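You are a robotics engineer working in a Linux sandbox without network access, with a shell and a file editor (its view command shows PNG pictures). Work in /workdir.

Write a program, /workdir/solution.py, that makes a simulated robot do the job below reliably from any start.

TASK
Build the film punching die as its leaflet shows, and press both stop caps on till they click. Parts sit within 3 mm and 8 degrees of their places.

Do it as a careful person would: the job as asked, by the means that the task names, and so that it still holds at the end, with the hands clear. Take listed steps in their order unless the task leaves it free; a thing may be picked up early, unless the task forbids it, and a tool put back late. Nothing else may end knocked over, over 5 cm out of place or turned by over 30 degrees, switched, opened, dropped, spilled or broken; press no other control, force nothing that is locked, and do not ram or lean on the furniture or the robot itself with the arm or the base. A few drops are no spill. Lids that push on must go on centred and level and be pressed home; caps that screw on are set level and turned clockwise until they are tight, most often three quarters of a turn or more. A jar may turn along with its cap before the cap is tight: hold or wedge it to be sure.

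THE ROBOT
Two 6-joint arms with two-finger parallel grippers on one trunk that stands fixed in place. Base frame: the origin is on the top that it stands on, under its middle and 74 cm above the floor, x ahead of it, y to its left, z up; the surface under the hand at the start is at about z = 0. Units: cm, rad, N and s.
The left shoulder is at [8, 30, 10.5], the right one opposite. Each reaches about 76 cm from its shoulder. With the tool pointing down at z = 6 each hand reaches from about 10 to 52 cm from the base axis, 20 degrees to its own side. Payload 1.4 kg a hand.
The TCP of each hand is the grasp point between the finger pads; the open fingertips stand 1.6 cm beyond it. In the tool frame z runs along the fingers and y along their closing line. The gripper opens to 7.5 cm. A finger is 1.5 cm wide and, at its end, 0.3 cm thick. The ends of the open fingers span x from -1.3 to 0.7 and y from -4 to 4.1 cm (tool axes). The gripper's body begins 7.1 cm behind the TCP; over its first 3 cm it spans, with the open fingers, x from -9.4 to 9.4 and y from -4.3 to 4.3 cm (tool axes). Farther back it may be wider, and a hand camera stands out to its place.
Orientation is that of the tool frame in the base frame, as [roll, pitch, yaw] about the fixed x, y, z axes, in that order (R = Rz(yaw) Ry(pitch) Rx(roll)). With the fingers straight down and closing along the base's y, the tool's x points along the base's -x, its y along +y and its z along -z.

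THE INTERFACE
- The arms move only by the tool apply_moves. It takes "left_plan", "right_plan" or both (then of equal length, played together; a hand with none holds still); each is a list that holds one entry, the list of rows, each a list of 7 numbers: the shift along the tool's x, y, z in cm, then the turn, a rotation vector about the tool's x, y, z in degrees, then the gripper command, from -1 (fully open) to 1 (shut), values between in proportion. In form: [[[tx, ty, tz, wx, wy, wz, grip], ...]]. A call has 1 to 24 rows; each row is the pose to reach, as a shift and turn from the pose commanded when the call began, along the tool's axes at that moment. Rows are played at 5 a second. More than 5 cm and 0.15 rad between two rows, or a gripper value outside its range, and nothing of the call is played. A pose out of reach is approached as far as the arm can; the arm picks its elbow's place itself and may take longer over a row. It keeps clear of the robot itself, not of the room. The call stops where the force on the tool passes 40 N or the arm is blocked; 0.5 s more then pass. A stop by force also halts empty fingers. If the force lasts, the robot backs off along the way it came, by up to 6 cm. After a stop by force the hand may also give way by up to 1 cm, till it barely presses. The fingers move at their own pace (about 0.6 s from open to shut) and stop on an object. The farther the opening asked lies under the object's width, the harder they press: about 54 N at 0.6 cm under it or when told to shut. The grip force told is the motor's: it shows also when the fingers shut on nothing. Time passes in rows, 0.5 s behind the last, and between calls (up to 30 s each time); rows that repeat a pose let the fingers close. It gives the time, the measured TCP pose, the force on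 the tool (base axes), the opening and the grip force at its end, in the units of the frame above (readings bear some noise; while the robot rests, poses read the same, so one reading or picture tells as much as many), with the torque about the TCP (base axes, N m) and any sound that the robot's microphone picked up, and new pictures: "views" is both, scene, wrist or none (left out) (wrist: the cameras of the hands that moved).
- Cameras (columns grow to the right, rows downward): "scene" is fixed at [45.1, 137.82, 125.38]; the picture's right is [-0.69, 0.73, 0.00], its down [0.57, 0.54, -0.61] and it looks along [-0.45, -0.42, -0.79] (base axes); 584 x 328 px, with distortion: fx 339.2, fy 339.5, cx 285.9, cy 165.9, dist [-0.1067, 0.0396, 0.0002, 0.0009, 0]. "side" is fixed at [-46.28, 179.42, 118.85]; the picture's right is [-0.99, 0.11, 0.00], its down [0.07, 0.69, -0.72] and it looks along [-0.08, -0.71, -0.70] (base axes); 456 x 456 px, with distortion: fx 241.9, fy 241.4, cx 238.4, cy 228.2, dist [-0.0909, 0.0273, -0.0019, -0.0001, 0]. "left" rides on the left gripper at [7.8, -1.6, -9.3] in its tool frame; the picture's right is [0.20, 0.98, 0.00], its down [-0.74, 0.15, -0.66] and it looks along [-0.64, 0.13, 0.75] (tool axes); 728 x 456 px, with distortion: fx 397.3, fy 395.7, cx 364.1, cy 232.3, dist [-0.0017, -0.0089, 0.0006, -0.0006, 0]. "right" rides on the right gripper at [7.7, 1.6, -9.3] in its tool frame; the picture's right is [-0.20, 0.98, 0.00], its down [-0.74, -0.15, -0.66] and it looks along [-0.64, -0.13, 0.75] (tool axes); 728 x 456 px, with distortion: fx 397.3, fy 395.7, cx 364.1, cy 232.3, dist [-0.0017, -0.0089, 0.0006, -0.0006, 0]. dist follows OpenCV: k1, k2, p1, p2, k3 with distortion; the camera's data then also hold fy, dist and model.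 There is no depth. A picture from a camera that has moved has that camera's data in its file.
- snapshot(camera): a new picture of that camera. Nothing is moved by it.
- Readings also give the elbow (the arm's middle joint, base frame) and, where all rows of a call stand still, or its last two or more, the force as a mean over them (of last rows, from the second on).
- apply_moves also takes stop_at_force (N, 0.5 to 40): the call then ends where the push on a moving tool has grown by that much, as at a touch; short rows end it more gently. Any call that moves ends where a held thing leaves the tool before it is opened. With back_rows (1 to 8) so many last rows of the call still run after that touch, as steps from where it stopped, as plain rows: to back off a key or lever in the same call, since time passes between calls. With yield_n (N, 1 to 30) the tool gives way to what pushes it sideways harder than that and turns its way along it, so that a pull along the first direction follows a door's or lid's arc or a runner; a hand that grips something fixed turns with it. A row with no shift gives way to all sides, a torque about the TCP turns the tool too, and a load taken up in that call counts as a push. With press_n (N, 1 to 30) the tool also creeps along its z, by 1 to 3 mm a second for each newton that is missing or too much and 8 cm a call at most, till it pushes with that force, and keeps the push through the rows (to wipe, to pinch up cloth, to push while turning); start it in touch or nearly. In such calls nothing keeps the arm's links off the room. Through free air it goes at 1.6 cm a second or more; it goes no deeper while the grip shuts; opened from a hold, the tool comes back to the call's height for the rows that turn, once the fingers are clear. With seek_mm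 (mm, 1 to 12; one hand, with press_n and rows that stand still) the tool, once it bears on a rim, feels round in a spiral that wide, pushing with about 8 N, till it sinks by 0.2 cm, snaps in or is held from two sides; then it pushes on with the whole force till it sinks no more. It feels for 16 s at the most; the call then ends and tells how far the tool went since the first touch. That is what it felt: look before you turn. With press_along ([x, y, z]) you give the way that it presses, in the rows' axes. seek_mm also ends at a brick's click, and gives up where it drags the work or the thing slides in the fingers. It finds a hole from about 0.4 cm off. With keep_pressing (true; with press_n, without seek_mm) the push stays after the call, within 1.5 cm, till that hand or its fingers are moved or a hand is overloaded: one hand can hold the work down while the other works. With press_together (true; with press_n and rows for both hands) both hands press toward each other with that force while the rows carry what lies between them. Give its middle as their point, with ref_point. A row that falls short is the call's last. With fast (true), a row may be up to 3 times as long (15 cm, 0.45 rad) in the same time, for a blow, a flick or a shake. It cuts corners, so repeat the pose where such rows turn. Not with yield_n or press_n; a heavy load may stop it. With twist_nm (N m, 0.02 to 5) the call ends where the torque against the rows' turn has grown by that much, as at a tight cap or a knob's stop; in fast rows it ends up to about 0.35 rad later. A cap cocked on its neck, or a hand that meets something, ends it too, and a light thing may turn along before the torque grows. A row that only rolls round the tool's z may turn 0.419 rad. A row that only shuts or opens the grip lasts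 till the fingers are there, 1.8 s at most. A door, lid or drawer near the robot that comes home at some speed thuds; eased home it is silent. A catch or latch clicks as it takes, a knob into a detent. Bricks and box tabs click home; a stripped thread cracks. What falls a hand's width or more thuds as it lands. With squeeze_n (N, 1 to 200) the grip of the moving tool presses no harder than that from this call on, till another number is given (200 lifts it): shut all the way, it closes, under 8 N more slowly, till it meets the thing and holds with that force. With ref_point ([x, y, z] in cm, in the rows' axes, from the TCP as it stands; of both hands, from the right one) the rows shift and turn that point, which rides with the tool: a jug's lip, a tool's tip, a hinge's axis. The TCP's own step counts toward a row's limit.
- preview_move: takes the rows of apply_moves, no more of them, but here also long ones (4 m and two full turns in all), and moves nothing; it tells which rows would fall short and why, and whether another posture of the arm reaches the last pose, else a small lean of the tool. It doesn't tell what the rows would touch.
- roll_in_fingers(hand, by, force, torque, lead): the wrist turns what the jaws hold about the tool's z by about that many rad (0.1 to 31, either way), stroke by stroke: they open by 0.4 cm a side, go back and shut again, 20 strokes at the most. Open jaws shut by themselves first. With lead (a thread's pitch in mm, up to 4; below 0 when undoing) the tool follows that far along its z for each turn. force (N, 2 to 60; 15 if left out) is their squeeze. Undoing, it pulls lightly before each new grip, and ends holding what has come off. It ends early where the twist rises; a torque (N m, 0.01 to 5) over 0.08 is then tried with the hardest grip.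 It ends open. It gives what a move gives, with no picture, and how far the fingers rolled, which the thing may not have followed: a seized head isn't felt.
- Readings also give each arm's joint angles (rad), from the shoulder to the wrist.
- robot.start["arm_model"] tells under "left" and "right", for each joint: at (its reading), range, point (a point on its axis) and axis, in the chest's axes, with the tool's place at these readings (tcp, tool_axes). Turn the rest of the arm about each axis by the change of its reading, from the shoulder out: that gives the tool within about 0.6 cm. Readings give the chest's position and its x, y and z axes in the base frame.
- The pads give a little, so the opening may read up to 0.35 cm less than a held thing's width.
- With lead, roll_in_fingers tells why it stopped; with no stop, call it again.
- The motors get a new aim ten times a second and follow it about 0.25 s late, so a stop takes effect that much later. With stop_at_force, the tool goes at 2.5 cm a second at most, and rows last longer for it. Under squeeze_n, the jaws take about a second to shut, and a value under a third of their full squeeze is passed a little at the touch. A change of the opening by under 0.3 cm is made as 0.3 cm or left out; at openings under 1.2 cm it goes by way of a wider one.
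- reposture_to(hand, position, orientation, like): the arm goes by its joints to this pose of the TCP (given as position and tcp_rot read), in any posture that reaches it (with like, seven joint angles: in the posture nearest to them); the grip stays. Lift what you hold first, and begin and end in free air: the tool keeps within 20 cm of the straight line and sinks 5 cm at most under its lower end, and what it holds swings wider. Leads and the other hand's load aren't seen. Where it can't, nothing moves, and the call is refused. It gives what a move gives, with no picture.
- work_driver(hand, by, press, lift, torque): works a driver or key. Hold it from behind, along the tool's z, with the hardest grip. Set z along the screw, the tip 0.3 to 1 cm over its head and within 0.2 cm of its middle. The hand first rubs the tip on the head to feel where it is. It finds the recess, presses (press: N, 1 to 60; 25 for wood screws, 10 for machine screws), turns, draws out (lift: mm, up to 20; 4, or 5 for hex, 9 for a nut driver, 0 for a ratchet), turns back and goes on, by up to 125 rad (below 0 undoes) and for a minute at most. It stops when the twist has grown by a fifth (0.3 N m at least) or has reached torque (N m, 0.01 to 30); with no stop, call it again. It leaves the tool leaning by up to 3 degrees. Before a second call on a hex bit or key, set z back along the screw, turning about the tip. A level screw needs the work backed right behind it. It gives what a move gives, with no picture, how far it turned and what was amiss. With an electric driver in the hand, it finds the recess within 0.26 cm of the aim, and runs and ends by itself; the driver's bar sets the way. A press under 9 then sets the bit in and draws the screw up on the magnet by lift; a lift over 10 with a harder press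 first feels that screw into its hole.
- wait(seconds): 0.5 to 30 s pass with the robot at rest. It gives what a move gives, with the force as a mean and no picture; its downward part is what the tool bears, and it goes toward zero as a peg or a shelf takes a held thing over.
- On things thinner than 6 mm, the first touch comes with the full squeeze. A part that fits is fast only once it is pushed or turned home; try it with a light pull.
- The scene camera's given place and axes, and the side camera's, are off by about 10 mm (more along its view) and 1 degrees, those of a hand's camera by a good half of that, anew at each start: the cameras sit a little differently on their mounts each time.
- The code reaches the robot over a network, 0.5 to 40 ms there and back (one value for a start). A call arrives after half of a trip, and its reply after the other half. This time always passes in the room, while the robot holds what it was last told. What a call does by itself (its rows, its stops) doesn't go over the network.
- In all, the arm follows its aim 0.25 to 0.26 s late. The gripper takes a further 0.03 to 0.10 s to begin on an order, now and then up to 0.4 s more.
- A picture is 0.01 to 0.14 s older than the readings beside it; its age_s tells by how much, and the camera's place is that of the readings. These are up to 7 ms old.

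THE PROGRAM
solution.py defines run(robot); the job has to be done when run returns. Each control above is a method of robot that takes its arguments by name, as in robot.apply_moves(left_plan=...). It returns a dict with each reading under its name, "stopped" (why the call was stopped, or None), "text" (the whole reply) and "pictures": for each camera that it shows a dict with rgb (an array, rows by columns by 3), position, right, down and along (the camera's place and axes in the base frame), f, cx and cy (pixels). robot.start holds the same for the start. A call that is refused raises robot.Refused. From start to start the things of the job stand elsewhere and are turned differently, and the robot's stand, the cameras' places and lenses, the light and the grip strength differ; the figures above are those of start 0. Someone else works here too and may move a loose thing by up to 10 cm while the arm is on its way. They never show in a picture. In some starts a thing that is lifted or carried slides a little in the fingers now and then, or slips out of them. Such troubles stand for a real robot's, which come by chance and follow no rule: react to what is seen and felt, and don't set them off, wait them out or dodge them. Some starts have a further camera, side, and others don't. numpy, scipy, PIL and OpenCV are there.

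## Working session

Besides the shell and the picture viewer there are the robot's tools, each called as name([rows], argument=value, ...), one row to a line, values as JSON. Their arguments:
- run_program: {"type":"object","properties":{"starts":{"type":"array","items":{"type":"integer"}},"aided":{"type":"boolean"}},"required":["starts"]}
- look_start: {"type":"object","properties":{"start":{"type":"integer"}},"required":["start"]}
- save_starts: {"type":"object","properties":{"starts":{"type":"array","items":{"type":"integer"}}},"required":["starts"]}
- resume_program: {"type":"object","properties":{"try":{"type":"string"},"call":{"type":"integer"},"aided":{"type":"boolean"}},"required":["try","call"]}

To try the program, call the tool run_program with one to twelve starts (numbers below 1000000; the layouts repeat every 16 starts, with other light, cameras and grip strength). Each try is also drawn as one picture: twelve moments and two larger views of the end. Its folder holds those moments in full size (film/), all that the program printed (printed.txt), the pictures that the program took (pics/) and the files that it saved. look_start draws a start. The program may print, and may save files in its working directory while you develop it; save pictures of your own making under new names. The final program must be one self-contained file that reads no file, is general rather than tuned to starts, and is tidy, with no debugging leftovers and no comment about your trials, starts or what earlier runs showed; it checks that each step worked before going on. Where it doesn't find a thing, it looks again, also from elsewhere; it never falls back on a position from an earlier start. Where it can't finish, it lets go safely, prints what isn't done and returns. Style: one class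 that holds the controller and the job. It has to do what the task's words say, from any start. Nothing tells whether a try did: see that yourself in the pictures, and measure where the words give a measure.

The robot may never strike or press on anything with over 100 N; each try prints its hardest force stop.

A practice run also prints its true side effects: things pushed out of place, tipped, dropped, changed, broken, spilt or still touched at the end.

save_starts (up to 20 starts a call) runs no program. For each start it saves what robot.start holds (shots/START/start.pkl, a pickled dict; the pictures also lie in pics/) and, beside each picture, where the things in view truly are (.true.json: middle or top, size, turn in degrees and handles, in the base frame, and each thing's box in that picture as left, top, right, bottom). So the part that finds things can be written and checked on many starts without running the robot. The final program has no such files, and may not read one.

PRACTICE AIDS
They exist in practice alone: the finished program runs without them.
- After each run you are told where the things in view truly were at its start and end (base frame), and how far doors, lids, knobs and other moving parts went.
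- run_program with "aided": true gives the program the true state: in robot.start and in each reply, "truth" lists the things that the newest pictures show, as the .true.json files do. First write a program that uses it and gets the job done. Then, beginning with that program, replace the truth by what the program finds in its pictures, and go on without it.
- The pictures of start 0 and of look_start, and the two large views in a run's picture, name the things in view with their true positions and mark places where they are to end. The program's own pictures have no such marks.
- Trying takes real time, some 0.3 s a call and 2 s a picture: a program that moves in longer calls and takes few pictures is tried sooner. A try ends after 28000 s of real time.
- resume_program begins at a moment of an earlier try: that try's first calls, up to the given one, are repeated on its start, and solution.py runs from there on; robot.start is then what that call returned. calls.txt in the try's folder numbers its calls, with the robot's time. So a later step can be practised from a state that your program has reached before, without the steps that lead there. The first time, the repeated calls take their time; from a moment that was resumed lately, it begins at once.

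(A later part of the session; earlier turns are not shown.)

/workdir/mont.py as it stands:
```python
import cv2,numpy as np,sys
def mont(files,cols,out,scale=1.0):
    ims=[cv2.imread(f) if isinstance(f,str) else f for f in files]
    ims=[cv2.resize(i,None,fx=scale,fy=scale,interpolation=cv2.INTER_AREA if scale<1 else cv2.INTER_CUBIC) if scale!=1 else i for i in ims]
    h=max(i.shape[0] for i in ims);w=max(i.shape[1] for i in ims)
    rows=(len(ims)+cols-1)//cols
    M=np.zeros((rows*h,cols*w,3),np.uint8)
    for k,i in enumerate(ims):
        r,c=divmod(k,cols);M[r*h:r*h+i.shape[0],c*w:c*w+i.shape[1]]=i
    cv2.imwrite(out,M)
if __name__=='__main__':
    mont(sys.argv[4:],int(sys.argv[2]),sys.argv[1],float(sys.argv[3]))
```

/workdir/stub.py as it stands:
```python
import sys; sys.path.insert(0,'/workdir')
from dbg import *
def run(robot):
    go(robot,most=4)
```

View /workdir/v/a.png

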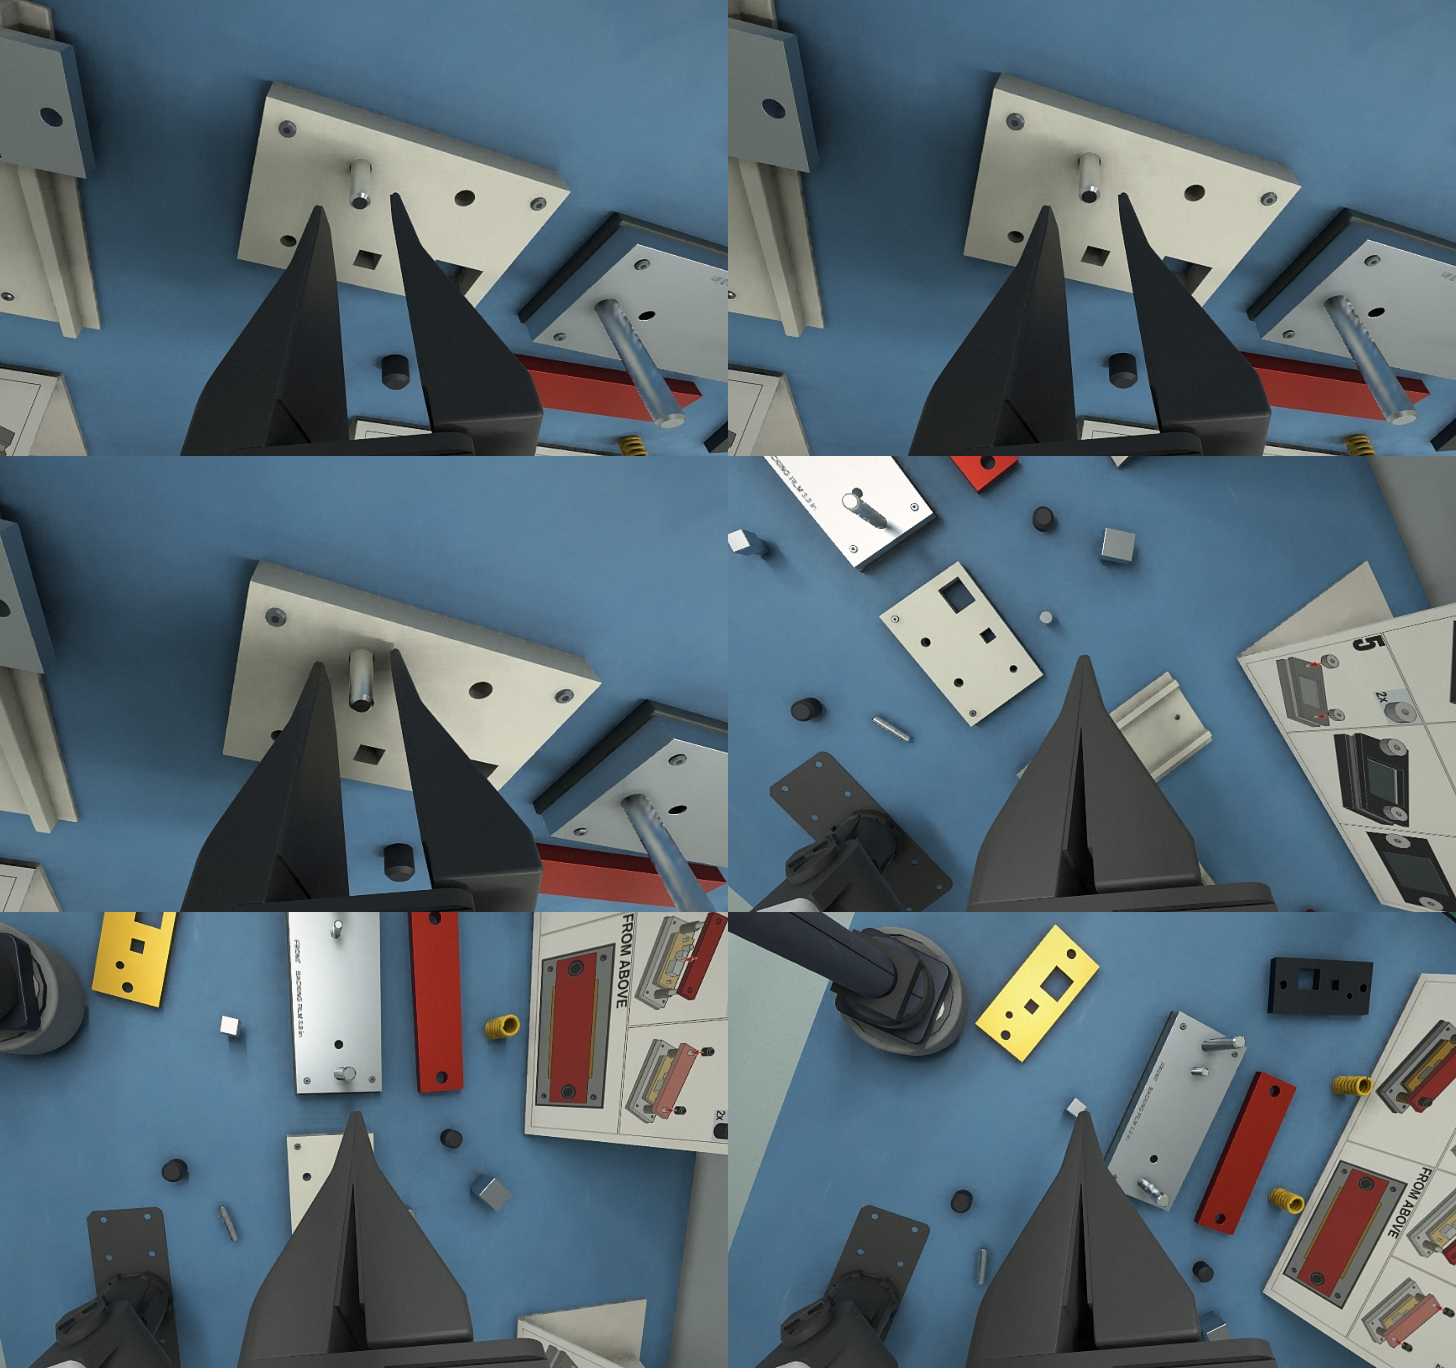

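```bash
cd /workdir; cp solution.py fallback1.py; cp stub.py solution.py; python3 sm.py 023 | sed 's/{[^}]*}/{}/g' | sed 's/\({} *\)\+/{} /g' | grep -E "start(18|27|31|39|61)"; cat lg; cat sm.py
```

```text
023_start18  0:Lp0.1 <87 hand does not get to its place> Lt2h-.0 1:Lt1h.0 2:Lt1h-.0 3:Lt3h-.0 4:Lp0.1(.47)t1h.06 5:Lp0.3 {} (.74)t1h-.34 6:L(.06)t1h.09 7:L(-.07)t1h-.1 8:L(.21)t1h.12 9:L <821 top plate does not go in>  PUT@823 Lt1h-.04 10:L(.04)t1h.07 11:L(.29)t1h.13 [954] END t=1037 real 998
023_start27  0:Lt1h-.03 1:Lt1h.09 2:Lt1h.01 3:Lt4h.03 4:L(.14)t1h.08 5:Rs {} <324 hand does not get to its place> Rsp0.3(.25)L(.02)t1h-.02 6:L(.01)t1h-.01 7:L(.05)t1h-.03 8:L(.13)t1h.1 9:Lt1h.0 10:L(-.17)t1h-.02 11:R(.30)t1h-.06 [753] END t=848 real 797
023_start31  0:Lt1h-.1 1:Lt1h-.05 2:L {} <121 hand does not get to its place> Lp0.1t1h.03 3:Lt1h.03 4:L(.08)t1h.06 5:Lp-0.3(-.14)t1h-.05 6:Rs(.02)Rp-0.1(.33)t1h.01 7:Lp0.1(.12)t1h-.04 8:L(-.10)t1h.08 9:Lt1h.01 10:L(-.06)t1h-.01 11:R(-.19)t1h.12 [712] END t=788 real 726
023_start39  0:Rt1h.07 1:Rt1h-.15 2:LsLsLt1h-.0 3:LsLt1h.01 4:Rp0.1(-.33)t2h.06 5:Rp-0.1(-.60)t1h-.03 6:R(-.21)t3h.02 7:Rp-0.1(.35)t1h.08 8:R(.26)t1h.01 9:Rp-0.1t1h.04 10:Rp0.1(.11)t1h.1 11:R(-.34)t1h.14 [1183] END t=961 real 1028
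023_start61  0:Lt1h.02 1:Lt1h.01 2:LsLp0.3t2h.03 3:Lp0.3t1h.02 4:L(.26)t1h.03 5:L(.28)t1h.02 6:Rsp-0.1(.11)Rp-0.1(.31)t3h-.05 7:L(-.03)t1h.07 8:L(-.08)t1h.14 9:Lp-0.5 <781 top plate does not go in>  PUT@784 Lt2h.0 10:L(.14)t1h.06 11:R(-.17)t1h.08 [939] END t=1126 real 1043
#!/bin/bash
# lg RUN [pattern to drop]
grep -v -E "   fit|>> stopped.*: force|CHECKPOINT${2:+|$2}" runs/$1*/log.txt -h | cut -c1-${W:-170}
"""summary of runs: sm.py RUN"""
import sys,glob,re
for d in sorted(glob.glob('/workdir/runs/'+sys.argv[1]+'*'),key=lambda d:int(d.split('start')[1])):
    try: L=open(d+'/log.txt').read().split('\n')
    except OSError: continue
    out=[];cur=''
    for l in L:
        n=l.split(']')[0][1:]
        if ' STEP ' in l: out.append(cur);cur=l.split()[2]+':';taps=0
        elif ' PLAN ' in l: cur+=('L' if ' left ' in l else 'R' if ' right ' in l else '?')+('s' if 'STAGE' in l else '')+('p%s'%m[1] if (m:=re.search(r'pitch (-?0\.[1-9])',l)) else '');taps=0
        elif 'press 9 ' in l: cur+='(%s)'%re.search(r'dz (\S+)',l)[1].replace('0.','.')
        elif 'press 10 ' in l: taps+=1
        elif 'ENTERED' in l: cur+='t%d'%taps
        elif ' HEIGHT ' in l: cur+='h'+re.search(r'HEIGHT \D+ (None|\S+)',l)[1].replace('0.','.') if 'None' not in l else 'hNONE'
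        elif 'SETBACK' in l: cur+=' <%s %s> '%(n,l.split('SETBACK the ')[-1])
        elif re.search('SEARCH|TAMP|PUT ASIDE|RAISE',l): cur+=' '+l.split()[1]+'@'+n+' '
        elif '>> ' in l and not re.search(r': force$|heard: snap$',l): cur+=' {%s %s} '%(n,l.split('>> ')[1][:70])
        elif ' END ' in l: cur+=' '+l
    print(d.split('/')[-1],' '.join(out+[cur]))
```

```bash
cd /workdir; ./lg 023_start18 | awk '/STEP 9/,/PUT ASIDE/' | cut -c1-150 | head -90
```

```text
[596] STEP 9 top plate t=654 real 662
[598] PLAN top plate [37.36 34.03] left cost 2.4 pitch -0.00 grasp 21 21 
[611] PICKED width 4.76 hold (0.03 0.00 -0.09|0.0 0.0 0.0)
[614]   offset [-0.33 -0.17  3.73] hold (-0.04 0.06 -0.07|0.0 -0.2 0.1) TRUE [27.4, 30.4, 10.2] yaw -90.0 tilt 1
[618]   offset [0.06 0.08 3.03] hold (-0.03 0.05 -0.08|0.0 -0.1 0.1) TRUE [27.7, 30.1, 9.4] yaw -90.0 tilt 0
[621]   offset [0.05 0.01 2.8 ] hold (-0.03 0.05 -0.09|0.0 -0.1 0.1) TRUE [27.6, 30.1, 9.2] yaw -90.0 tilt 0
[623]   press 10 dz 0.18 F [-1.6  0.7  1.2]
[624]   offset [ 0.07 -0.03  2.58] hold (-0.03 0.05 -0.09|0.0 -0.1 0.1) TRUE [27.5, 30.1, 9.1] yaw -90.0 tilt 0
[629]   offset [-0.04  0.06  3.1 ] hold (-0.04 0.05 -0.08|0.0 -0.1 0.1) TRUE [27.6, 30.1, 9.6] yaw -90.0 tilt 0
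[633]   offset [-0.02 -0.12  2.76] hold (-0.04 0.06 -0.07|0.0 -0.2 0.1) TRUE [27.5, 30.1, 9.2] yaw -90.0 tilt 0
[637]   offset [-0.01  0.11  2.87] hold (-0.04 0.05 -0.08|0.0 -0.1 0.1) TRUE [27.7, 30.1, 9.3] yaw -90.0 tilt 0
[639]   press 10 dz 0.16 F [-1.9 -0.6  1.1]
[640]   offset [0.   0.11 2.59] hold (-0.05 0.05 -0.08|0.0 -0.2 0.1) TRUE [27.6, 30.1, 9.1] yaw -90.0 tilt 1
[645]   offset [0.1  0.03 3.18] hold (-0.05 0.05 -0.08|0.0 -0.2 0.1) TRUE [27.6, 30.1, 9.7] yaw -90.0 tilt 0
[649]   offset [ 0.04 -0.14  2.76] hold (-0.06 0.06 -0.07|0.0 -0.2 0.1) TRUE [27.4, 30.1, 9.3] yaw -90.0 tilt 0
[653]   offset [0.07 0.11 2.9 ] hold (-0.05 0.05 -0.08|0.0 -0.2 0.1) TRUE [27.7, 30.2, 9.4] yaw -90.0 tilt 0
[655]   press 10 dz 0.07 F [-1.6  0.4  0.1]
[656]   offset [0.06 0.15 2.53] hold (-0.05 0.05 -0.08|0.0 -0.2 0.1) TRUE [27.7, 30.2, 9.1] yaw -90.0 tilt 1
[661]   offset [-0.02 -0.05  3.19] hold (-0.04 0.05 -0.10|0.0 -0.1 0.0) TRUE [27.5, 30.2, 9.7] yaw -90.0 tilt 0
[665]   offset [ 0.09 -0.14  2.75] hold (-0.05 0.06 -0.07|0.0 -0.3 0.1) TRUE [27.4, 30.1, 9.3] yaw -90.0 tilt 0
[669]   offset [-0.02  0.19  3.  ] hold (-0.04 0.05 -0.08|0.0 -0.2 0.1) TRUE [27.7, 30.2, 9.5] yaw -90.0 tilt 0
[671]   press 10 dz 0.08 F [ 0.1 -0.6  0.7]
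[672]   offset [-0.08  0.1   2.54] hold (-0.05 0.05 -0.08|0.0 -0.2 0.1) TRUE [27.6, 30.2, 9.1] yaw -90.0 tilt 0
[675]   offset [-0.    0.05  3.17] hold (-0.05 0.05 -0.08|0.0 -0.2 0.1) TRUE [27.6, 30.2, 9.7] yaw -90.0 tilt 0
[679]   offset [-0.07 -0.2   2.76] hold (-0.06 0.06 -0.07|0.0 -0.3 0.1) TRUE [27.4, 30.3, 9.3] yaw -90.0 tilt 1
[683]   offset [0.06 0.03 2.81] hold (-0.05 0.05 -0.09|0.0 -0.2 0.1) TRUE [27.6, 30.2, 9.4] yaw -90.0 tilt 0
[685]   press 10 dz 0.02 F [-0.7  0.1  0.1]
[686]   offset [0.04 0.37 2.49] hold (-0.05 0.06 -0.08|0.0 -0.2 0.1) TRUE [27.9, 30.2, 9.1] yaw -90.0 tilt 1
[691]   offset [ 0.03 -0.1   2.52] hold (-0.01 0.06 0.52|0.0 -0.7 0.2) TRUE [27.4, 30.2, 9.1] yaw -90.0 tilt 0
[695]   offset [-0.06  0.06  2.89] hold (-0.00 0.05 0.50|-0.0 -0.6 0.2) TRUE [27.6, 30.3, 9.4] yaw -90.0 tilt 0
[699]   offset [ 0.01 -0.09  2.83] hold (-0.02 0.06 0.52|0.0 -0.7 0.2) TRUE [27.5, 30.2, 9.3] yaw -90.0 tilt 1
[701]   press 10 dz 0.06 F [-3.4 -1.9 -3.1]
[702]   offset [ 0.03 -0.08  2.54] hold (-0.06 0.05 0.49|0.0 -0.8 0.1) TRUE [27.5, 30.2, 9.1] yaw -90.0 tilt 1
[707]   offset [0.05 0.04 3.17] hold (-0.06 0.05 0.50|0.0 -0.8 0.1) TRUE [27.6, 30.2, 9.6] yaw -90.0 tilt 0
[711]   offset [-0.   -0.13  2.72] hold (-0.07 0.06 0.52|0.0 -0.9 0.2) TRUE [27.4, 30.2, 9.3] yaw -90.0 tilt 0
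[715]   offset [0.08 0.12 2.98] hold (-0.06 0.05 0.50|0.0 -0.8 0.1) TRUE [27.7, 30.2, 9.5] yaw -90.0 tilt 0
[717]   press 10 dz 0.06 F [ 0.1  0.2 -0.6]
[718]   offset [-0.02  0.18  2.56] hold (-0.06 0.05 0.50|0.0 -0.8 0.1) TRUE [27.7, 30.2, 9.1] yaw -90.0 tilt 1
[723]   offset [0.07 0.01 3.2 ] hold (-0.06 0.05 0.50|0.0 -0.8 0.1) TRUE [27.6, 30.2, 9.7] yaw -90.0 tilt 0
[727]   offset [ 0.12 -0.02  2.89] hold (-0.05 0.04 0.48|0.0 -0.7 0.0) TRUE [27.5, 30.1, 9.4] yaw -90.0 tilt 0
[729]   press 10 dz 0.11 F [-0.6 -0.4  0.6]
[730]   offset [0.09 0.07 2.56] hold (-0.06 0.05 0.50|0.0 -0.8 0.1) TRUE [27.6, 30.1, 9.1] yaw -90.0 tilt 0
[735]   offset [-0.19 -0.01  3.15] hold (-0.06 0.04 0.48|0.0 -0.8 0.0) TRUE [27.6, 30.3, 9.6] yaw -90.0 tilt 0
[739]   offset [-0.06 -0.13  2.73] hold (-0.08 0.06 0.52|0.0 -1.0 0.2) TRUE [27.4, 30.3, 9.2] yaw -90.0 tilt 1
[743]   offset [-0.   -0.02  2.91] hold (-0.04 0.03 0.45|-0.0 -0.7 -0.0) TRUE [27.5, 30.2, 9.3] yaw -90.0 tilt 0
[745]   press 10 dz 0.14 F [0.  0.7 1.5]
[746]   offset [-0.19 -0.13  2.61] hold (-0.09 0.06 0.52|0.0 -1.0 0.2) TRUE [27.4, 30.2, 9.1] yaw -91.0 tilt 1
[751]   offset [ 0.14 -0.01  3.22] hold (-0.07 0.04 0.48|0.0 -0.8 0.1) TRUE [27.5, 29.9, 9.6] yaw -90.0 tilt 0
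[755]   offset [ 0.08 -0.07  2.82] hold (-0.09 0.06 0.52|0.0 -1.0 0.2) TRUE [27.5, 29.9, 9.2] yaw -90.0 tilt 0
[759]   offset [0.17 0.03 2.89] hold (-0.08 0.05 0.50|0.0 -0.9 0.1) TRUE [27.6, 29.9, 9.2] yaw -90.0 tilt 0
[761]   press 10 dz 0.18 F [ 0.5 -0.4  0.3]
[762]   offset [0.13 0.13 2.67] hold (-0.08 0.05 0.50|0.0 -0.9 0.1) TRUE [27.7, 29.9, 9.1] yaw -90.0 tilt 1
[767]   offset [0.1  0.06 3.25] hold (-0.09 0.05 0.50|0.0 -0.9 0.1) TRUE [27.6, 29.9, 9.6] yaw -90.0 tilt 0
[771]   offset [ 0.12 -0.03  2.83] hold (-0.08 0.05 0.48|0.0 -0.9 0.1) TRUE [27.5, 29.8, 9.1] yaw -90.0 tilt 0
[775]   offset [0.28 0.01 2.83] hold (-0.08 0.05 0.48|0.0 -0.9 0.1) TRUE [27.6, 29.8, 9.2] yaw -90.0 tilt 0
[777]   press 10 dz 0.15 F [ 0.5 -0.2  1.2]
[778]   offset [0.15 0.09 2.66] hold (-0.09 0.05 0.50|0.0 -1.0 0.1) TRUE [27.6, 29.8, 9.1] yaw -90.0 tilt 0
[782]   offset [0.03 0.02 3.12] hold (-0.09 0.05 0.49|0.0 -0.9 0.1) TRUE [27.6, 30.0, 9.6] yaw -90.0 tilt 0
[786]   offset [-0.06 -0.14  2.66] hold (-0.10 0.06 0.52|0.0 -1.0 0.2) TRUE [27.4, 30.2, 9.2] yaw -90.0 tilt 0
[789]   offset [-0.03  0.02  2.91] hold (-0.09 0.05 0.49|0.0 -0.9 0.1) TRUE [27.6, 30.2, 9.4] yaw -90.0 tilt 0
[791]   press 10 dz 0.06 F [-0.7  0.   0.4]
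[792]   offset [-0.07  0.12  2.55] hold (-0.09 0.05 0.50|0.0 -1.0 0.1) TRUE [27.6, 30.2, 9.1] yaw -90.0 tilt 0
[797]   offset [0.27 0.   3.21] hold (-0.09 0.05 0.49|0.0 -0.9 0.1) TRUE [27.5, 29.9, 9.7] yaw -90.0 tilt 0
[801]   offset [0.19 0.04 2.93] hold (-0.10 0.05 0.50|0.0 -1.0 0.1) TRUE [27.6, 29.9, 9.4] yaw -90.0 tilt 0
[803]   press 10 dz 0.09 F [-1.3  0.3  0.6]
[804]   offset [0.05 0.12 2.68] hold (-0.10 0.05 0.50|0.0 -1.0 0.1) TRUE [27.7, 29.9, 9.1] yaw -90.0 tilt 1
[809]   offset [0.32 0.05 3.28] hold (-0.10 0.05 0.50|0.0 -1.0 0.1) TRUE [27.6, 29.7, 9.7] yaw -90.0 tilt 0
[813]   offset [ 0.14 -0.07  2.86] hold (-0.11 0.06 0.51|0.0 -1.1 0.2) TRUE [27.5, 29.8, 9.2] yaw -90.0 tilt 0
[817]   offset [0.21 0.13 3.02] hold (-0.10 0.05 0.50|0.0 -1.0 0.1) TRUE [27.7, 29.8, 9.4] yaw -90.0 tilt 0
[819]   press 10 dz 0.18 F [ 0.8 -0.5  1. ]
[820]   offset [0.1  0.11 2.7 ] hold (-0.11 0.05 0.50|0.0 -1.0 0.1) TRUE [27.6, 29.8, 9.1] yaw -90.0 tilt 1
[821] SETBACK the top plate does not go in
[823] PUT ASIDE
```

```bash
cd /workdir; ./lg 023_start61 | awk '/STEP 9/,/PUT ASIDE/' | cut -c1-150 | head -40
```

```text
[575] STEP 9 top plate t=716 real 697
[580] PLAN top plate [ 42.41 -10.92] left cost 7.2 pitch -0.55 grasp 15 15 
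[595] PICKED width 4.73 hold (0.02 0.00 -0.13|0.0 -0.3 0.0)
[598]   offset [-0.03 -0.11  3.63] hold (0.07 0.04 -0.16|0.0 -0.2 0.0) TRUE [27.5, 10.4, 10.3] yaw 90.0 tilt 1
[601]   offset [-0.03  0.03  3.07] hold (0.07 0.04 -0.16|0.0 -0.2 0.0) TRUE [27.6, 10.5, 9.7] yaw 90.0 tilt 1
[605]   offset [ 0.07 -0.02  2.72] hold (0.08 0.04 -0.16|0.1 -0.2 0.0) TRUE [27.7, 10.5, 9.4] yaw 90.0 tilt 0
[607]   press 10 dz -0.02 F [-1.3 -0.6 -0.8]
[608]   offset [0.68 0.32 2.58] hold (0.07 0.04 -0.16|0.0 -0.1 0.0) TRUE [27.7, 10.5, 9.1] yaw 90.0 tilt 1
[614]   offset [ 0.01 -0.07  3.12] hold (0.02 0.04 -0.13|0.1 -0.1 0.0) TRUE [27.3, 11.2, 9.6] yaw 90.0 tilt 0
[618]   offset [-0.1  -0.03  2.85] hold (0.07 0.04 -0.16|0.1 -0.1 0.0) TRUE [27.3, 11.2, 9.3] yaw 90.0 tilt 0
[621]   offset [-0.03 -0.02  2.78] hold (0.07 0.04 -0.16|0.0 -0.1 0.0) TRUE [27.4, 11.2, 9.2] yaw 90.0 tilt 0
[623]   press 10 dz 0.15 F [-3.   1.6 -2. ]
[624]   offset [0.01 0.14 2.58] hold (0.04 0.04 -0.16|0.0 0.5 0.1) TRUE [27.5, 11.1, 9.1] yaw 90.0 tilt 1
[630]   offset [-0.08 -0.03  3.14] hold (0.05 0.04 -0.17|0.0 0.4 0.1) TRUE [27.3, 11.2, 9.6] yaw 90.0 tilt 0
[634]   offset [-0.03 -0.03  2.8 ] hold (0.05 0.04 -0.16|0.0 0.4 0.1) TRUE [27.4, 11.2, 9.3] yaw 90.0 tilt 0
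[636]   press 10 dz 0.09 F [0.3 0.3 0.5]
[637]   offset [-0.01 -0.09  2.54] hold (0.05 0.04 -0.18|0.0 0.9 0.1) TRUE [27.4, 11.2, 9.1] yaw 90.0 tilt 0
[643]   offset [-0.07  0.04  3.28] hold (0.05 0.04 -0.18|0.0 0.9 0.1) TRUE [27.5, 11.2, 9.8] yaw 90.0 tilt 1
[647]   offset [-0.09 -0.03  2.78] hold (0.04 0.04 -0.18|0.1 0.9 0.1) TRUE [27.3, 11.2, 9.3] yaw 90.0 tilt 0
[649]   press 10 dz 0.11 F [-0.3 -0.1 -0.6]
[650]   offset [-0.04  0.03  2.57] hold (0.03 0.04 -0.18|0.0 1.0 0.1) TRUE [27.4, 11.2, 9.1] yaw 90.0 tilt 0
[656]   offset [-0.21  0.04  3.2 ] hold (0.04 0.04 -0.18|0.0 1.0 0.1) TRUE [27.4, 11.3, 9.7] yaw 90.0 tilt 0
[659]   offset [-0.19  0.01  2.91] hold (0.04 0.04 -0.18|0.1 1.0 0.1) TRUE [27.4, 11.3, 9.4] yaw 90.0 tilt 0
[661]   press 10 dz 0.08 F [ 0.5 -1.3 -0.7]
[662]   offset [-0.26 -0.02  2.57] hold (0.02 0.04 -0.18|0.0 1.3 0.1) TRUE [27.4, 11.4, 9.1] yaw 91.0 tilt 1
[668]   offset [-0.06  0.11  3.32] hold (0.03 0.04 -0.18|0.0 1.3 0.1) TRUE [27.5, 11.2, 9.8] yaw 90.0 tilt 0
[672]   offset [-0.1  -0.02  2.79] hold (0.03 0.04 -0.18|0.0 1.3 0.1) TRUE [27.4, 11.3, 9.3] yaw 90.0 tilt 0
[674]   press 10 dz 0.09 F [-0.4  0.  -0.8]
[675]   offset [-0.03  0.01  2.56] hold (0.02 0.04 -0.18|0.0 1.5 0.1) TRUE [27.5, 11.2, 9.1] yaw 90.0 tilt 1
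[681]   offset [-0.16  0.08  3.32] hold (0.02 0.04 -0.18|0.0 1.5 0.1) TRUE [27.5, 11.3, 9.8] yaw 90.0 tilt 1
[684]   offset [-0.17  0.    2.87] hold (0.02 0.04 -0.18|0.0 1.5 0.1) TRUE [27.4, 11.3, 9.4] yaw 90.0 tilt 0
[686]   press 10 dz 0.07 F [-1.8  0.1 -1. ]
[687]   offset [-0.11 -0.04  2.57] hold (0.01 0.04 -0.19|0.1 2.0 0.1) TRUE [27.4, 11.3, 9.1] yaw 90.0 tilt 1
[693]   offset [0.07 0.03 3.14] hold (0.01 0.04 -0.19|0.0 2.0 0.1) TRUE [27.5, 11.1, 9.6] yaw 90.0 tilt 0
[697]   offset [0.12 0.02 2.92] hold (0.01 0.04 -0.19|0.1 2.0 0.1) TRUE [27.4, 11.0, 9.4] yaw 90.0 tilt 0
[699]   press 10 dz 0.09 F [0.3 0.9 1.1]
[700]   offset [0.19 0.03 2.57] hold (-0.01 0.04 -0.19|0.1 2.4 0.1) TRUE [27.5, 11.0, 9.1] yaw 90.0 tilt 0
[706]   offset [-0.3   0.    3.22] hold (-0.01 0.04 -0.19|0.1 2.4 0.1) TRUE [27.4, 11.5, 9.7] yaw 90.0 tilt 1
[710]   offset [-0.2  -0.15  2.89] hold (-0.01 0.04 -0.19|0.1 2.4 0.1) TRUE [27.3, 11.4, 9.4] yaw 90.0 tilt 0
[714]   offset [-0.19  0.05  2.85] hold (-0.01 0.04 -0.19|0.1 2.4 0.1) TRUE [27.4, 11.3, 9.3] yaw 90.0 tilt 0
```

```bash
cd /workdir; cat crop.py | head -20; grep -E "^\[(614|618|621)\]" runs/023_start18/log.txt | cut -c1-150;  grep -E "^\[(605|608|614)\]" runs/023_start61/log.txt | cut -c1-150; python3 -c "
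import cv2
from mont import mont
ims=[cv2.resize(cv2.imread(f'runs/023_start{s}/ov/{n:04d}.jpg'),None,fx=.62,fy=.62,interpolation=cv2.INTER_AREA) for s,n in ((18,614),(18,621),(61,605),(61,608))]
mont(ims,2,'v/a.png',1)
"
```

```text
import sys,cv2,glob
from mont import mont
# crop.py run cols x0 y0 x1 y1 scale n...
d=glob.glob('/workdir/runs/'+sys.argv[1]+'*')[0];cols=int(sys.argv[2]);x0,y0,x1,y1=[2*int(v) for v in sys.argv[3:7]];sc=float(sys.argv[7]);ims=[]
for n in sys.argv[8:]:
    im=cv2.imread(f'{d}/ov/{int(n):04d}.jpg')
    if im is None:
        g=glob.glob(f"{d}/pics/{int(n):03d}_*.png")
        if not g: continue
        im=cv2.resize(cv2.imread(g[0]),None,fx=2,fy=2,interpolation=2)
    im=im[y0:y1,x0:x1].copy();cv2.putText(im,n,(5,35),0,1.1,(0,255,255),2);ims.append(im)
mont(ims,cols,'/workdir/v/a.png',sc)
[614]    fit top plate (-0.04 0.06 0.06|0.1 -0.2 0.1) 0.95/109
[614]    fit base (0.05 -0.28 -0.20|-0.4 0.3 -0.1) 0.92/55
[614]   offset [-0.33 -0.17  3.73] hold (-0.04 0.06 -0.07|0.0 -0.2 0.1) TRUE [27.4, 30.4, 10.2] yaw -90.0 tilt 1
[618]    fit top plate (-0.05 0.05 0.05|0.1 -0.1 0.0) 0.97/109
[618]    fit base (-0.04 -0.00 -0.00|0.0 -0.0 -0.1) 0.92/25
[618]   offset [0.06 0.08 3.03] hold (-0.03 0.05 -0.08|0.0 -0.1 0.1) TRUE [27.7, 30.1, 9.4] yaw -90.0 tilt 0
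[621]    fit top plate (-0.05 0.05 0.05|0.1 -0.1 0.0) 0.96/109
[621]    fit base (0.00 0.02 0.02|0.0 -0.0 0.0) 0.93/25
[621]   offset [0.05 0.01 2.8 ] hold (-0.03 0.05 -0.09|0.0 -0.1 0.1) TRUE [27.6, 30.1, 9.2] yaw -90.0 tilt 0
[605]    fit top plate (0.03 0.04 -0.06|0.0 0.1 -0.0) 0.94/130
[605]    fit guide plate (0.00 0.00 0.00|0.0 0.0 0.0) 0.00/0
[605]    fit guide plate (0.00 0.00 0.00|0.0 0.0 0.0) 0.00/0
[605]    fit guide plate (0.00 0.00 0.00|0.0 0.0 0.0) 0.00/0
[605]    fit guide plate (0.00 0.00 0.00|0.0 0.0 0.0) 0.00/0
[605]    fit guide plate (0.00 0.00 0.00|0.0 0.0 0.0) 0.00/0
[605]    fit guide plate (0.00 0.00 0.00|0.0 0.0 0.0) 0.00/0
[605]    fit guide plate (0.00 0.00 0.00|0.0 0.0 0.0) 0.00/0
[605]    fit guide plate (0.00 0.00 0.00|0.0 0.0 0.0) 0.00/0
[605]    fit guide plate (0.00 0.00 0.00|0.0 0.0 0.0) 0.00/0
[605]    fit guide plate (0.00 0.00 0.00|0.0 0.0 0.0) 0.00/0
[605]    fit guide plate (0.00 0.00 0.00|0.0 0.0 0.0) 0.00/0
[605]    fit guide plate (0.00 0.00 0.00|0.0 0.0 0.0) 0.00/0
[605]    fit guide plate (0.00 0.00 0.00|0.0 0.0 0.0) 0.00/0
[605]    fit guide plate (0.14 -0.00 -0.05|0.1 0.0 1.3) 0.12/22
[605]    fit guide plate (0.00 0.00 0.00|0.0 0.0 0.0) 0.00/0
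[605]    fit guide plate (0.00 0.00 0.00|0.0 0.0 0.0) 0.00/0
[605]    fit guide plate (0.00 0.00 0.00|0.0 0.0 0.0) 0.00/0
[605]    fit guide plate (0.00 0.00 0.00|0.0 0.0 0.0) 0.00/0
[605]   offset [ 0.07 -0.02  2.72] hold (0.08 0.04 -0.16|0.1 -0.2 0.0) TRUE [27.7, 10.5, 9.4] yaw 90.0 tilt 0
[608]    fit top plate (0.03 0.04 -0.05|0.1 0.2 0.0) 0.93/130
[608]    fit guide plate (0.00 0.00 0.00|0.0 0.0 0.0) 0.00/0
[608]    fit guide plate (0.00 0.00 0.00|0.0 0.0 0.0) 0.00/0
[608]    fit guide plate (0.00 0.00 0.00|0.0 0.0 0.0) 0.00/0
[608]    fit guide plate (0.00 0.00 0.00|0.0 0.0 0.0) 0.00/0
[608]    fit guide plate (0.00 0.00 0.00|0.0 0.0 0.0) 0.00/0
[608]    fit guide plate (0.00 0.00 0.00|0.0 0.0 0.0) 0.00/0
[608]    fit guide plate (0.00 0.00 0.00|0.0 0.0 0.0) 0.00/0
[608]    fit guide plate (0.00 0.00 0.00|0.0 0.0 0.0) 0.00/0
[608]    fit guide plate (0.00 0.00 0.00|0.0 0.0 0.0) 0.00/0
[608]    fit guide plate (0.00 0.00 0.00|0.0 0.0 0.0) 0.00/0
[608]    fit guide plate (0.00 0.00 0.00|0.0 0.0 0.0) 0.00/0
[608]    fit guide plate (0.00 0.00 0.00|0.0 0.0 0.0) 0.00/0
[608]    fit guide plate (0.75 0.00 -0.20|0.0 0.1 0.2) 1.00/20
[608]   offset [0.68 0.32 2.58] hold (0.07 0.04 -0.16|0.0 -0.1 0.0) TRUE [27.7, 10.5, 9.1] yaw 90.0 tilt 1
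[614]    fit top plate (0.01 0.04 0.00|0.1 0.2 0.0) 0.91/132
[614]    fit guide plate (0.00 0.00 0.00|0.0 0.0 0.0) 0.00/0
[614]    fit guide plate (0.00 0.00 0.00|0.0 0.0 0.0) 0.00/0
[614]    fit guide plate (0.00 0.00 0.00|0.0 0.0 0.0) 0.00/0
[614]    fit guide plate (0.00 0.00 0.00|0.0 0.0 0.0) 0.00/0
[614]    fit guide plate (0.00 0.00 0.00|0.0 0.0 0.0) 0.00/0
[614]    fit guide plate (0.00 0.00 0.00|0.0 0.0 0.0) 0.00/0
[614]    fit guide plate (0.00 0.00 0.00|0.0 0.0 0.0) 0.00/0
[614]    fit guide plate (0.00 0.00 0.00|0.0 0.0 0.0) 0.00/0
[614]    fit guide plate (0.00 0.00 0.00|0.0 0.0 0.0) 0.00/0
[614]    fit guide plate (0.00 0.00 0.00|0.0 0.0 0.0) 0.00/0
[614]    fit guide plate (0.00 0.00 0.00|0.0 0.0 0.0) 0.00/0
[614]    fit guide plate (0.00 0.00 0.00|0.0 0.0 0.0) 0.00/0
[614]    fit guide plate (0.00 0.00 0.00|0.0 0.0 0.0) 0.00/0
[614]    fit guide plate (0.00 0.00 0.00|0.0 0.0 0.0) 0.00/0
[614]    fit guide plate (0.00 0.00 0.00|0.0 0.0 0.0) 0.00/0
[614]    fit guide plate (0.00 0.00 0.00|0.0 0.0 0.0) 0.00/0
[614]    fit guide plate (0.00 0.00 0.00|0.0 0.0 0.0) 0.00/0
[614]    fit guide plate (0.00 0.00 0.00|0.0 0.0 0.0) 0.00/0
[614]   offset [ 0.01 -0.07  3.12] hold (0.02 0.04 -0.13|0.1 -0.1 0.0) TRUE [27.3, 11.2, 9.6] yaw 90.0 tilt 0
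```

View /workdir/v/a.png

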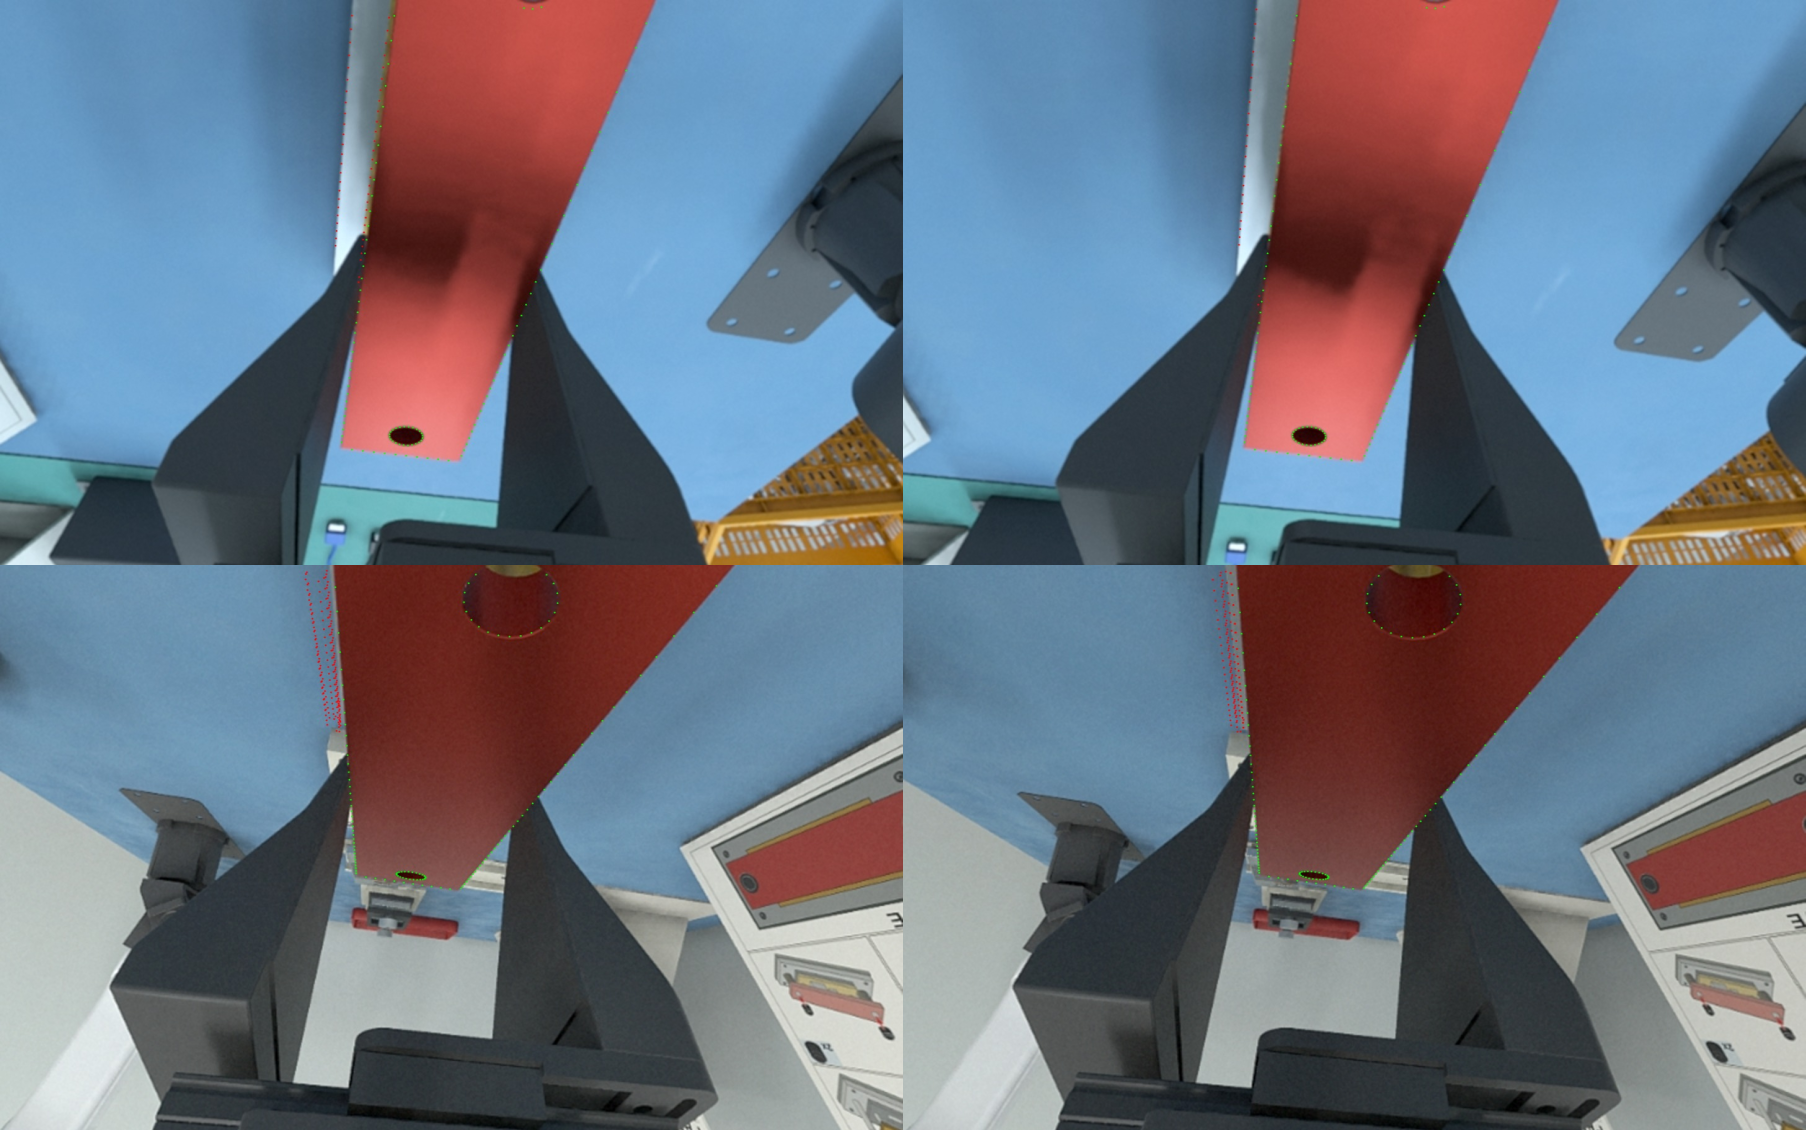

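```bash
cd /workdir; W=330 ./lg 023_start31 | awk '/STEP 2/,/SETBACK/' | head -20;  W=330 ./lg 023_start27 | awk '/STEP 5/,/SETBACK/' | head -20; W=200 ./lg 023_start18 | awk '/STEP 0/,/SETBACK/' | head; cat show.py
```

```text
[110] STEP 2 die plate t=159 real 160
[112] PLAN die plate [ 8.2  14.84] left cost 2.5 pitch -0.00 grasp 0 0 
[116]    >> left hand out of reach, approached as far as the arm can: row 7 (row 7: the arm would meet the robot's body; short by 0.3 cm and 0.0 rad)
[119]    >> left hand out of reach, approached as far as the arm can: row 1 (row 1: the arm would meet the robot's body; short by 0.4 cm and 0.0 rad)
[120]    >> left hand out of reach, approached as far as the arm can: row 1 (row 1: the arm would meet the robot's body; short by 0.4 cm and 0.0 rad)
[121]    >> left hand out of reach, approached as far as the arm can: row 1 (row 1: the arm would meet the robot's body; short by 0.4 cm and 0.0 rad)
[121] SETBACK the hand does not get to its place
[269] STEP 5 square punch t=355 real 361
[317] PLAN square punch [6.83 0.95] right cost 5.2 pitch -0.00 grasp 0 7 STAGE [16.    4.48]
[323]    >> right hand out of reach, approached as far as the arm can: row 2 (row 2: the arm would meet the robot's body; short by 0.3 cm and 0.0 rad)
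[324]    >> right hand out of reach, approached as far as the arm can: row 1 (row 1: the arm would meet the robot's body; short by 0.4 cm and 0.0 rad)
[324] SETBACK the hand does not get to its place
[37] STEP 0 dowel t=70 real 98
[77] PLAN dowel [23.2  13.04] left cost 5.3 pitch 0.17 grasp 30 163 
[87] SETBACK the hand does not get to its place
from dv import *
from rec import calls
d=glob.glob('runs/'+sys.argv[1]+'*')[0];first=int(sys.argv[2]);it=calls(d);next(it);want=[tuple(map(int,a.split('-'))) for a in sys.argv[3:]];h=os.environ.get('H','left')
for n,(name,k,r) in enumerate(it,first+1):
    if any(w[0]<=n<=w[-1] for w in want) and name=='apply_moves':
        plan=[v for kk,v in k.items() if 'plan' in kk][0][0]
        print(n,len(plan),np.array(plan[-1]),{a:b for a,b in k.items() if 'plan' not in a and a!='views'},r[h+'_position'],r[h+'_ft_force'],r[h+'_gripper_width'],r[h+'_finger_force'],r['stopped'] or '')
```

```bash
cd /workdir; sed -n '/^\[11[0-9]\]/p' runs/023_start31/log.txt | cut -c1-150 | head -20; python3 show.py 023_start31 0 113-125; python3 show.py 023_start18 0 78-90; grep -E "^\[8[0-7]\]" runs/023_start18/log.txt | cut -c1-150
```

```text
[110] CHECKPOINT 2
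[110] STEP 2 die plate t=159 real 160
[112] PLAN die plate [ 8.2  14.84] left cost 2.5 pitch -0.00 grasp 0 0 
[115]    fit die plate (0.01 -0.15 0.11|-0.6 0.2 -0.1) 0.91/166
[116]    >> left hand out of reach, approached as far as the arm can: row 7 (row 7: the arm would meet the robot's body; short by 0.3 cm and 0.0 rad)
[118]    fit die plate (-0.04 -0.01 0.01|-0.0 -0.1 0.0) 0.93/179
[119]    >> left hand out of reach, approached as far as the arm can: row 1 (row 1: the arm would meet the robot's body; short by 0.4 cm and 0.0 rad)
113 19 [ 6.84 14.58 10.1  -3.96  4.21 46.1  -0.92] {} [8.18, 13.71, 6.9] [0.4, -0.4, 1.5] 7.25 0.1 
114 2 [ 0.05  0.25  0.35  1.5  -0.45 -0.13 -0.92] {} [8.16, 13.95, 6.51] [-0.2, -1.7, 0.6] 7.25 0.0 
116 8 [-0.06  0.01  3.02  0.79  0.05  0.06 -0.92] {'stop_at_force': 15} [8.14, 13.93, 3.9] [-0.7, -2.1, 2.9] 7.25 0.0 
117 2 [-0.06 -0.12  0.45 -0.24  0.12  0.17 -0.92] {'stop_at_force': 15} [8.18, 13.81, 3.45] [-0.3, 0.4, 1.1] 7.25 0.1 
119 4 [ 0.01  0.02  1.36 -0.24 -0.03  0.04 -0.92] {'stop_at_force': 15} [8.22, 13.74, 3.37] [-0.3, -0.1, 0.1] 7.25 0.1 
120 4 [ 0.06  0.09  1.27 -0.24 -0.02  0.04 -0.92] {'stop_at_force': 15} [8.13, 13.77, 3.3] [-0.3, 1.0, -0.1] 7.25 0.0 
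121 4 [-0.03  0.05  1.2   0.22 -0.21 -0.18 -0.92] {'stop_at_force': 15} [8.13, 13.77, 3.3] [-0.1, 1.4, 0.5] 7.25 0.1 
122 8 [ 0.07 -0.13 -3.43  0.02 -0.01  0.   -0.92] {} [8.13, 13.92, 6.54] [0.9, 3.2, -2.1] 7.25 0.0 
123 10 [ -6.65  -7.26 -11.08   2.9   -4.08  -6.07  -0.92] {} [14.57, 6.92, 17.94] [0.2, 1.0, -3.1] 7.25 0.0 
78 24 [ -2.25  34.25  14.94 -39.96  -2.74  85.95   0.36] {} [23.88, 12.19, 7.72] [0.3, -0.1, 1.6] 2.41 0.0 
79 2 [-0.13  0.16  0.79 -0.    0.   -0.    0.36] {} [23.87, 12.31, 6.82] [-0.2, -0.9, 0.5] 2.41 0.0 
80 2 [ 0.07  0.17  0.25 -0.5   0.26  0.08  0.36] {} [23.62, 12.33, 6.52] [0.0, -0.8, 0.4] 2.41 0.1 
82 2 [-0.09 -0.38 -0.08  0.46  1.03  0.41  0.36] {'stop_at_force': 15} [23.63, 12.27, 6.38] [-1.2, -0.9, 0.1] 2.41 0.1 
83 2 [-0.11 -0.35 -0.23  0.86  0.03  0.06  0.36] {'stop_at_force': 15} [24.03, 12.3, 6.49] [-1.0, -0.8, -0.4] 2.41 0.0 
85 7 [-0.52  0.07  2.5   0.02 -0.21 -0.43  0.36] {'stop_at_force': 15} [24.25, 12.2, 5.41] [-1.0, -0.1, 0.8] 2.41 0.1 stopped in row 7 (left hand): the force on the tool changed by as much as was asked; the commanded pose now lies on the row's line, as far along as the tool got
86 4 [-0.27  0.27  1.44 -0.5  -0.15 -0.38  0.36] {'stop_at_force': 15} [24.45, 12.11, 5.32] [-1.0, -1.2, 13.6] 2.41 0.0 
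87 4 [-0.23  0.55  1.31 -1.28  0.12  0.12  0.36] {'stop_at_force': 15} [24.46, 12.15, 5.15] [-1.4, -2.6, 23.7] 2.41 0.1 
88 9 [ 1.03 -0.99 -5.87  2.68 -0.74 -0.21  0.36] {} [24.56, 12.14, 8.24] [0.3, 0.3, -1.0] 2.41 0.1 
89 8 [ -1.17  -2.32  -9.78   2.05 -10.     0.2    0.36] {} [27.41, 13.78, 18.09] [-2.0, 2.9, -3.1] 2.41 0.1 
[81]    fit rack (0.03 -0.13 0.14|-0.7 0.2 -0.2) 0.99/137
[84]    fit rack (0.10 0.11 0.00|0.1 0.1 0.3) 1.00/129
[85]    >> stopped in row 7 (left hand): force
[87] SETBACK the hand does not get to its place
```

```bash
cd /workdir; python3 crop.py 023_start18 2 0 0 728 456 0.55 81 84; ./lg 023_start18 | sed -n 1,16p | cut -c1-200
```

```text
[37] THINGS [('top plate', 'loose', [37.3, 34.1]), ('base', 'fixed', [26.4, 31.2]), ('guide plate', 'loose', [14.2, 47.0]), ('rack', 'fixed', [25.9, 10.7]), ('die plate',
[37] STEP 0 dowel t=70 real 98
[77] PLAN dowel [23.2  13.04] left cost 5.3 pitch 0.17 grasp 30 163 
[87] SETBACK the hand does not get to its place
[93] PLAN dowel [23.35 13.01] left cost 2.4 pitch -0.00 grasp 161 133 
[104] PICKED width 0.67 hold (0.03 -0.00 0.00|0.0 -0.2 0.0)
[107]   offset [0.15 0.33 2.62] hold (-0.07 0.04 -0.07|-0.0 -0.1 0.0) TRUE [27.9, 35.6, 5.4] yaw -152.0 tilt 0
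[111]   offset [-0.05 -0.1   1.92] hold (-0.06 0.04 -0.07|-0.0 -0.1 0.0) TRUE [27.4, 35.5, 4.7] yaw -152.0 tilt 0
[115]   offset [ 0.   -0.17  1.63] hold (-0.07 0.05 -0.07|-0.1 -0.1 -0.0) TRUE [27.3, 35.4, 4.5] yaw -152.0 tilt 0
[119]   offset [0.1 0.1 1.8] hold (-0.07 0.05 -0.07|-0.1 -0.1 0.0) TRUE [27.6, 35.5, 4.6] yaw -152.0 tilt 0
[121]   press 10 dz 0.02 F [ 0.2 -0.1 -0.1]
[122]   offset [-0.04  0.05  1.34] hold (-0.07 0.05 -0.07|-0.1 -0.2 0.0) TRUE [27.5, 35.6, 4.2] yaw -152.0 tilt 0
[127]   offset [0.04 0.02 2.04] hold (-0.07 0.05 -0.07|-0.0 -0.1 0.0) TRUE [27.5, 35.5, 4.9] yaw -152.0 tilt 0
[131]   offset [ 0.01 -0.05  1.65] hold (-0.07 0.04 -0.07|-0.1 -0.1 0.0) TRUE [27.4, 35.5, 4.5] yaw -152.0 tilt 0
[133]   press 10 dz -0.39 F [0.1 0.3 0.3]
[134]   offset [0.03 0.03 0.93] hold (-0.07 0.05 -0.07|-0.0 -0.2 0.0) TRUE [27.5, 35.5, 3.8] yaw -152.0 tilt 0
```

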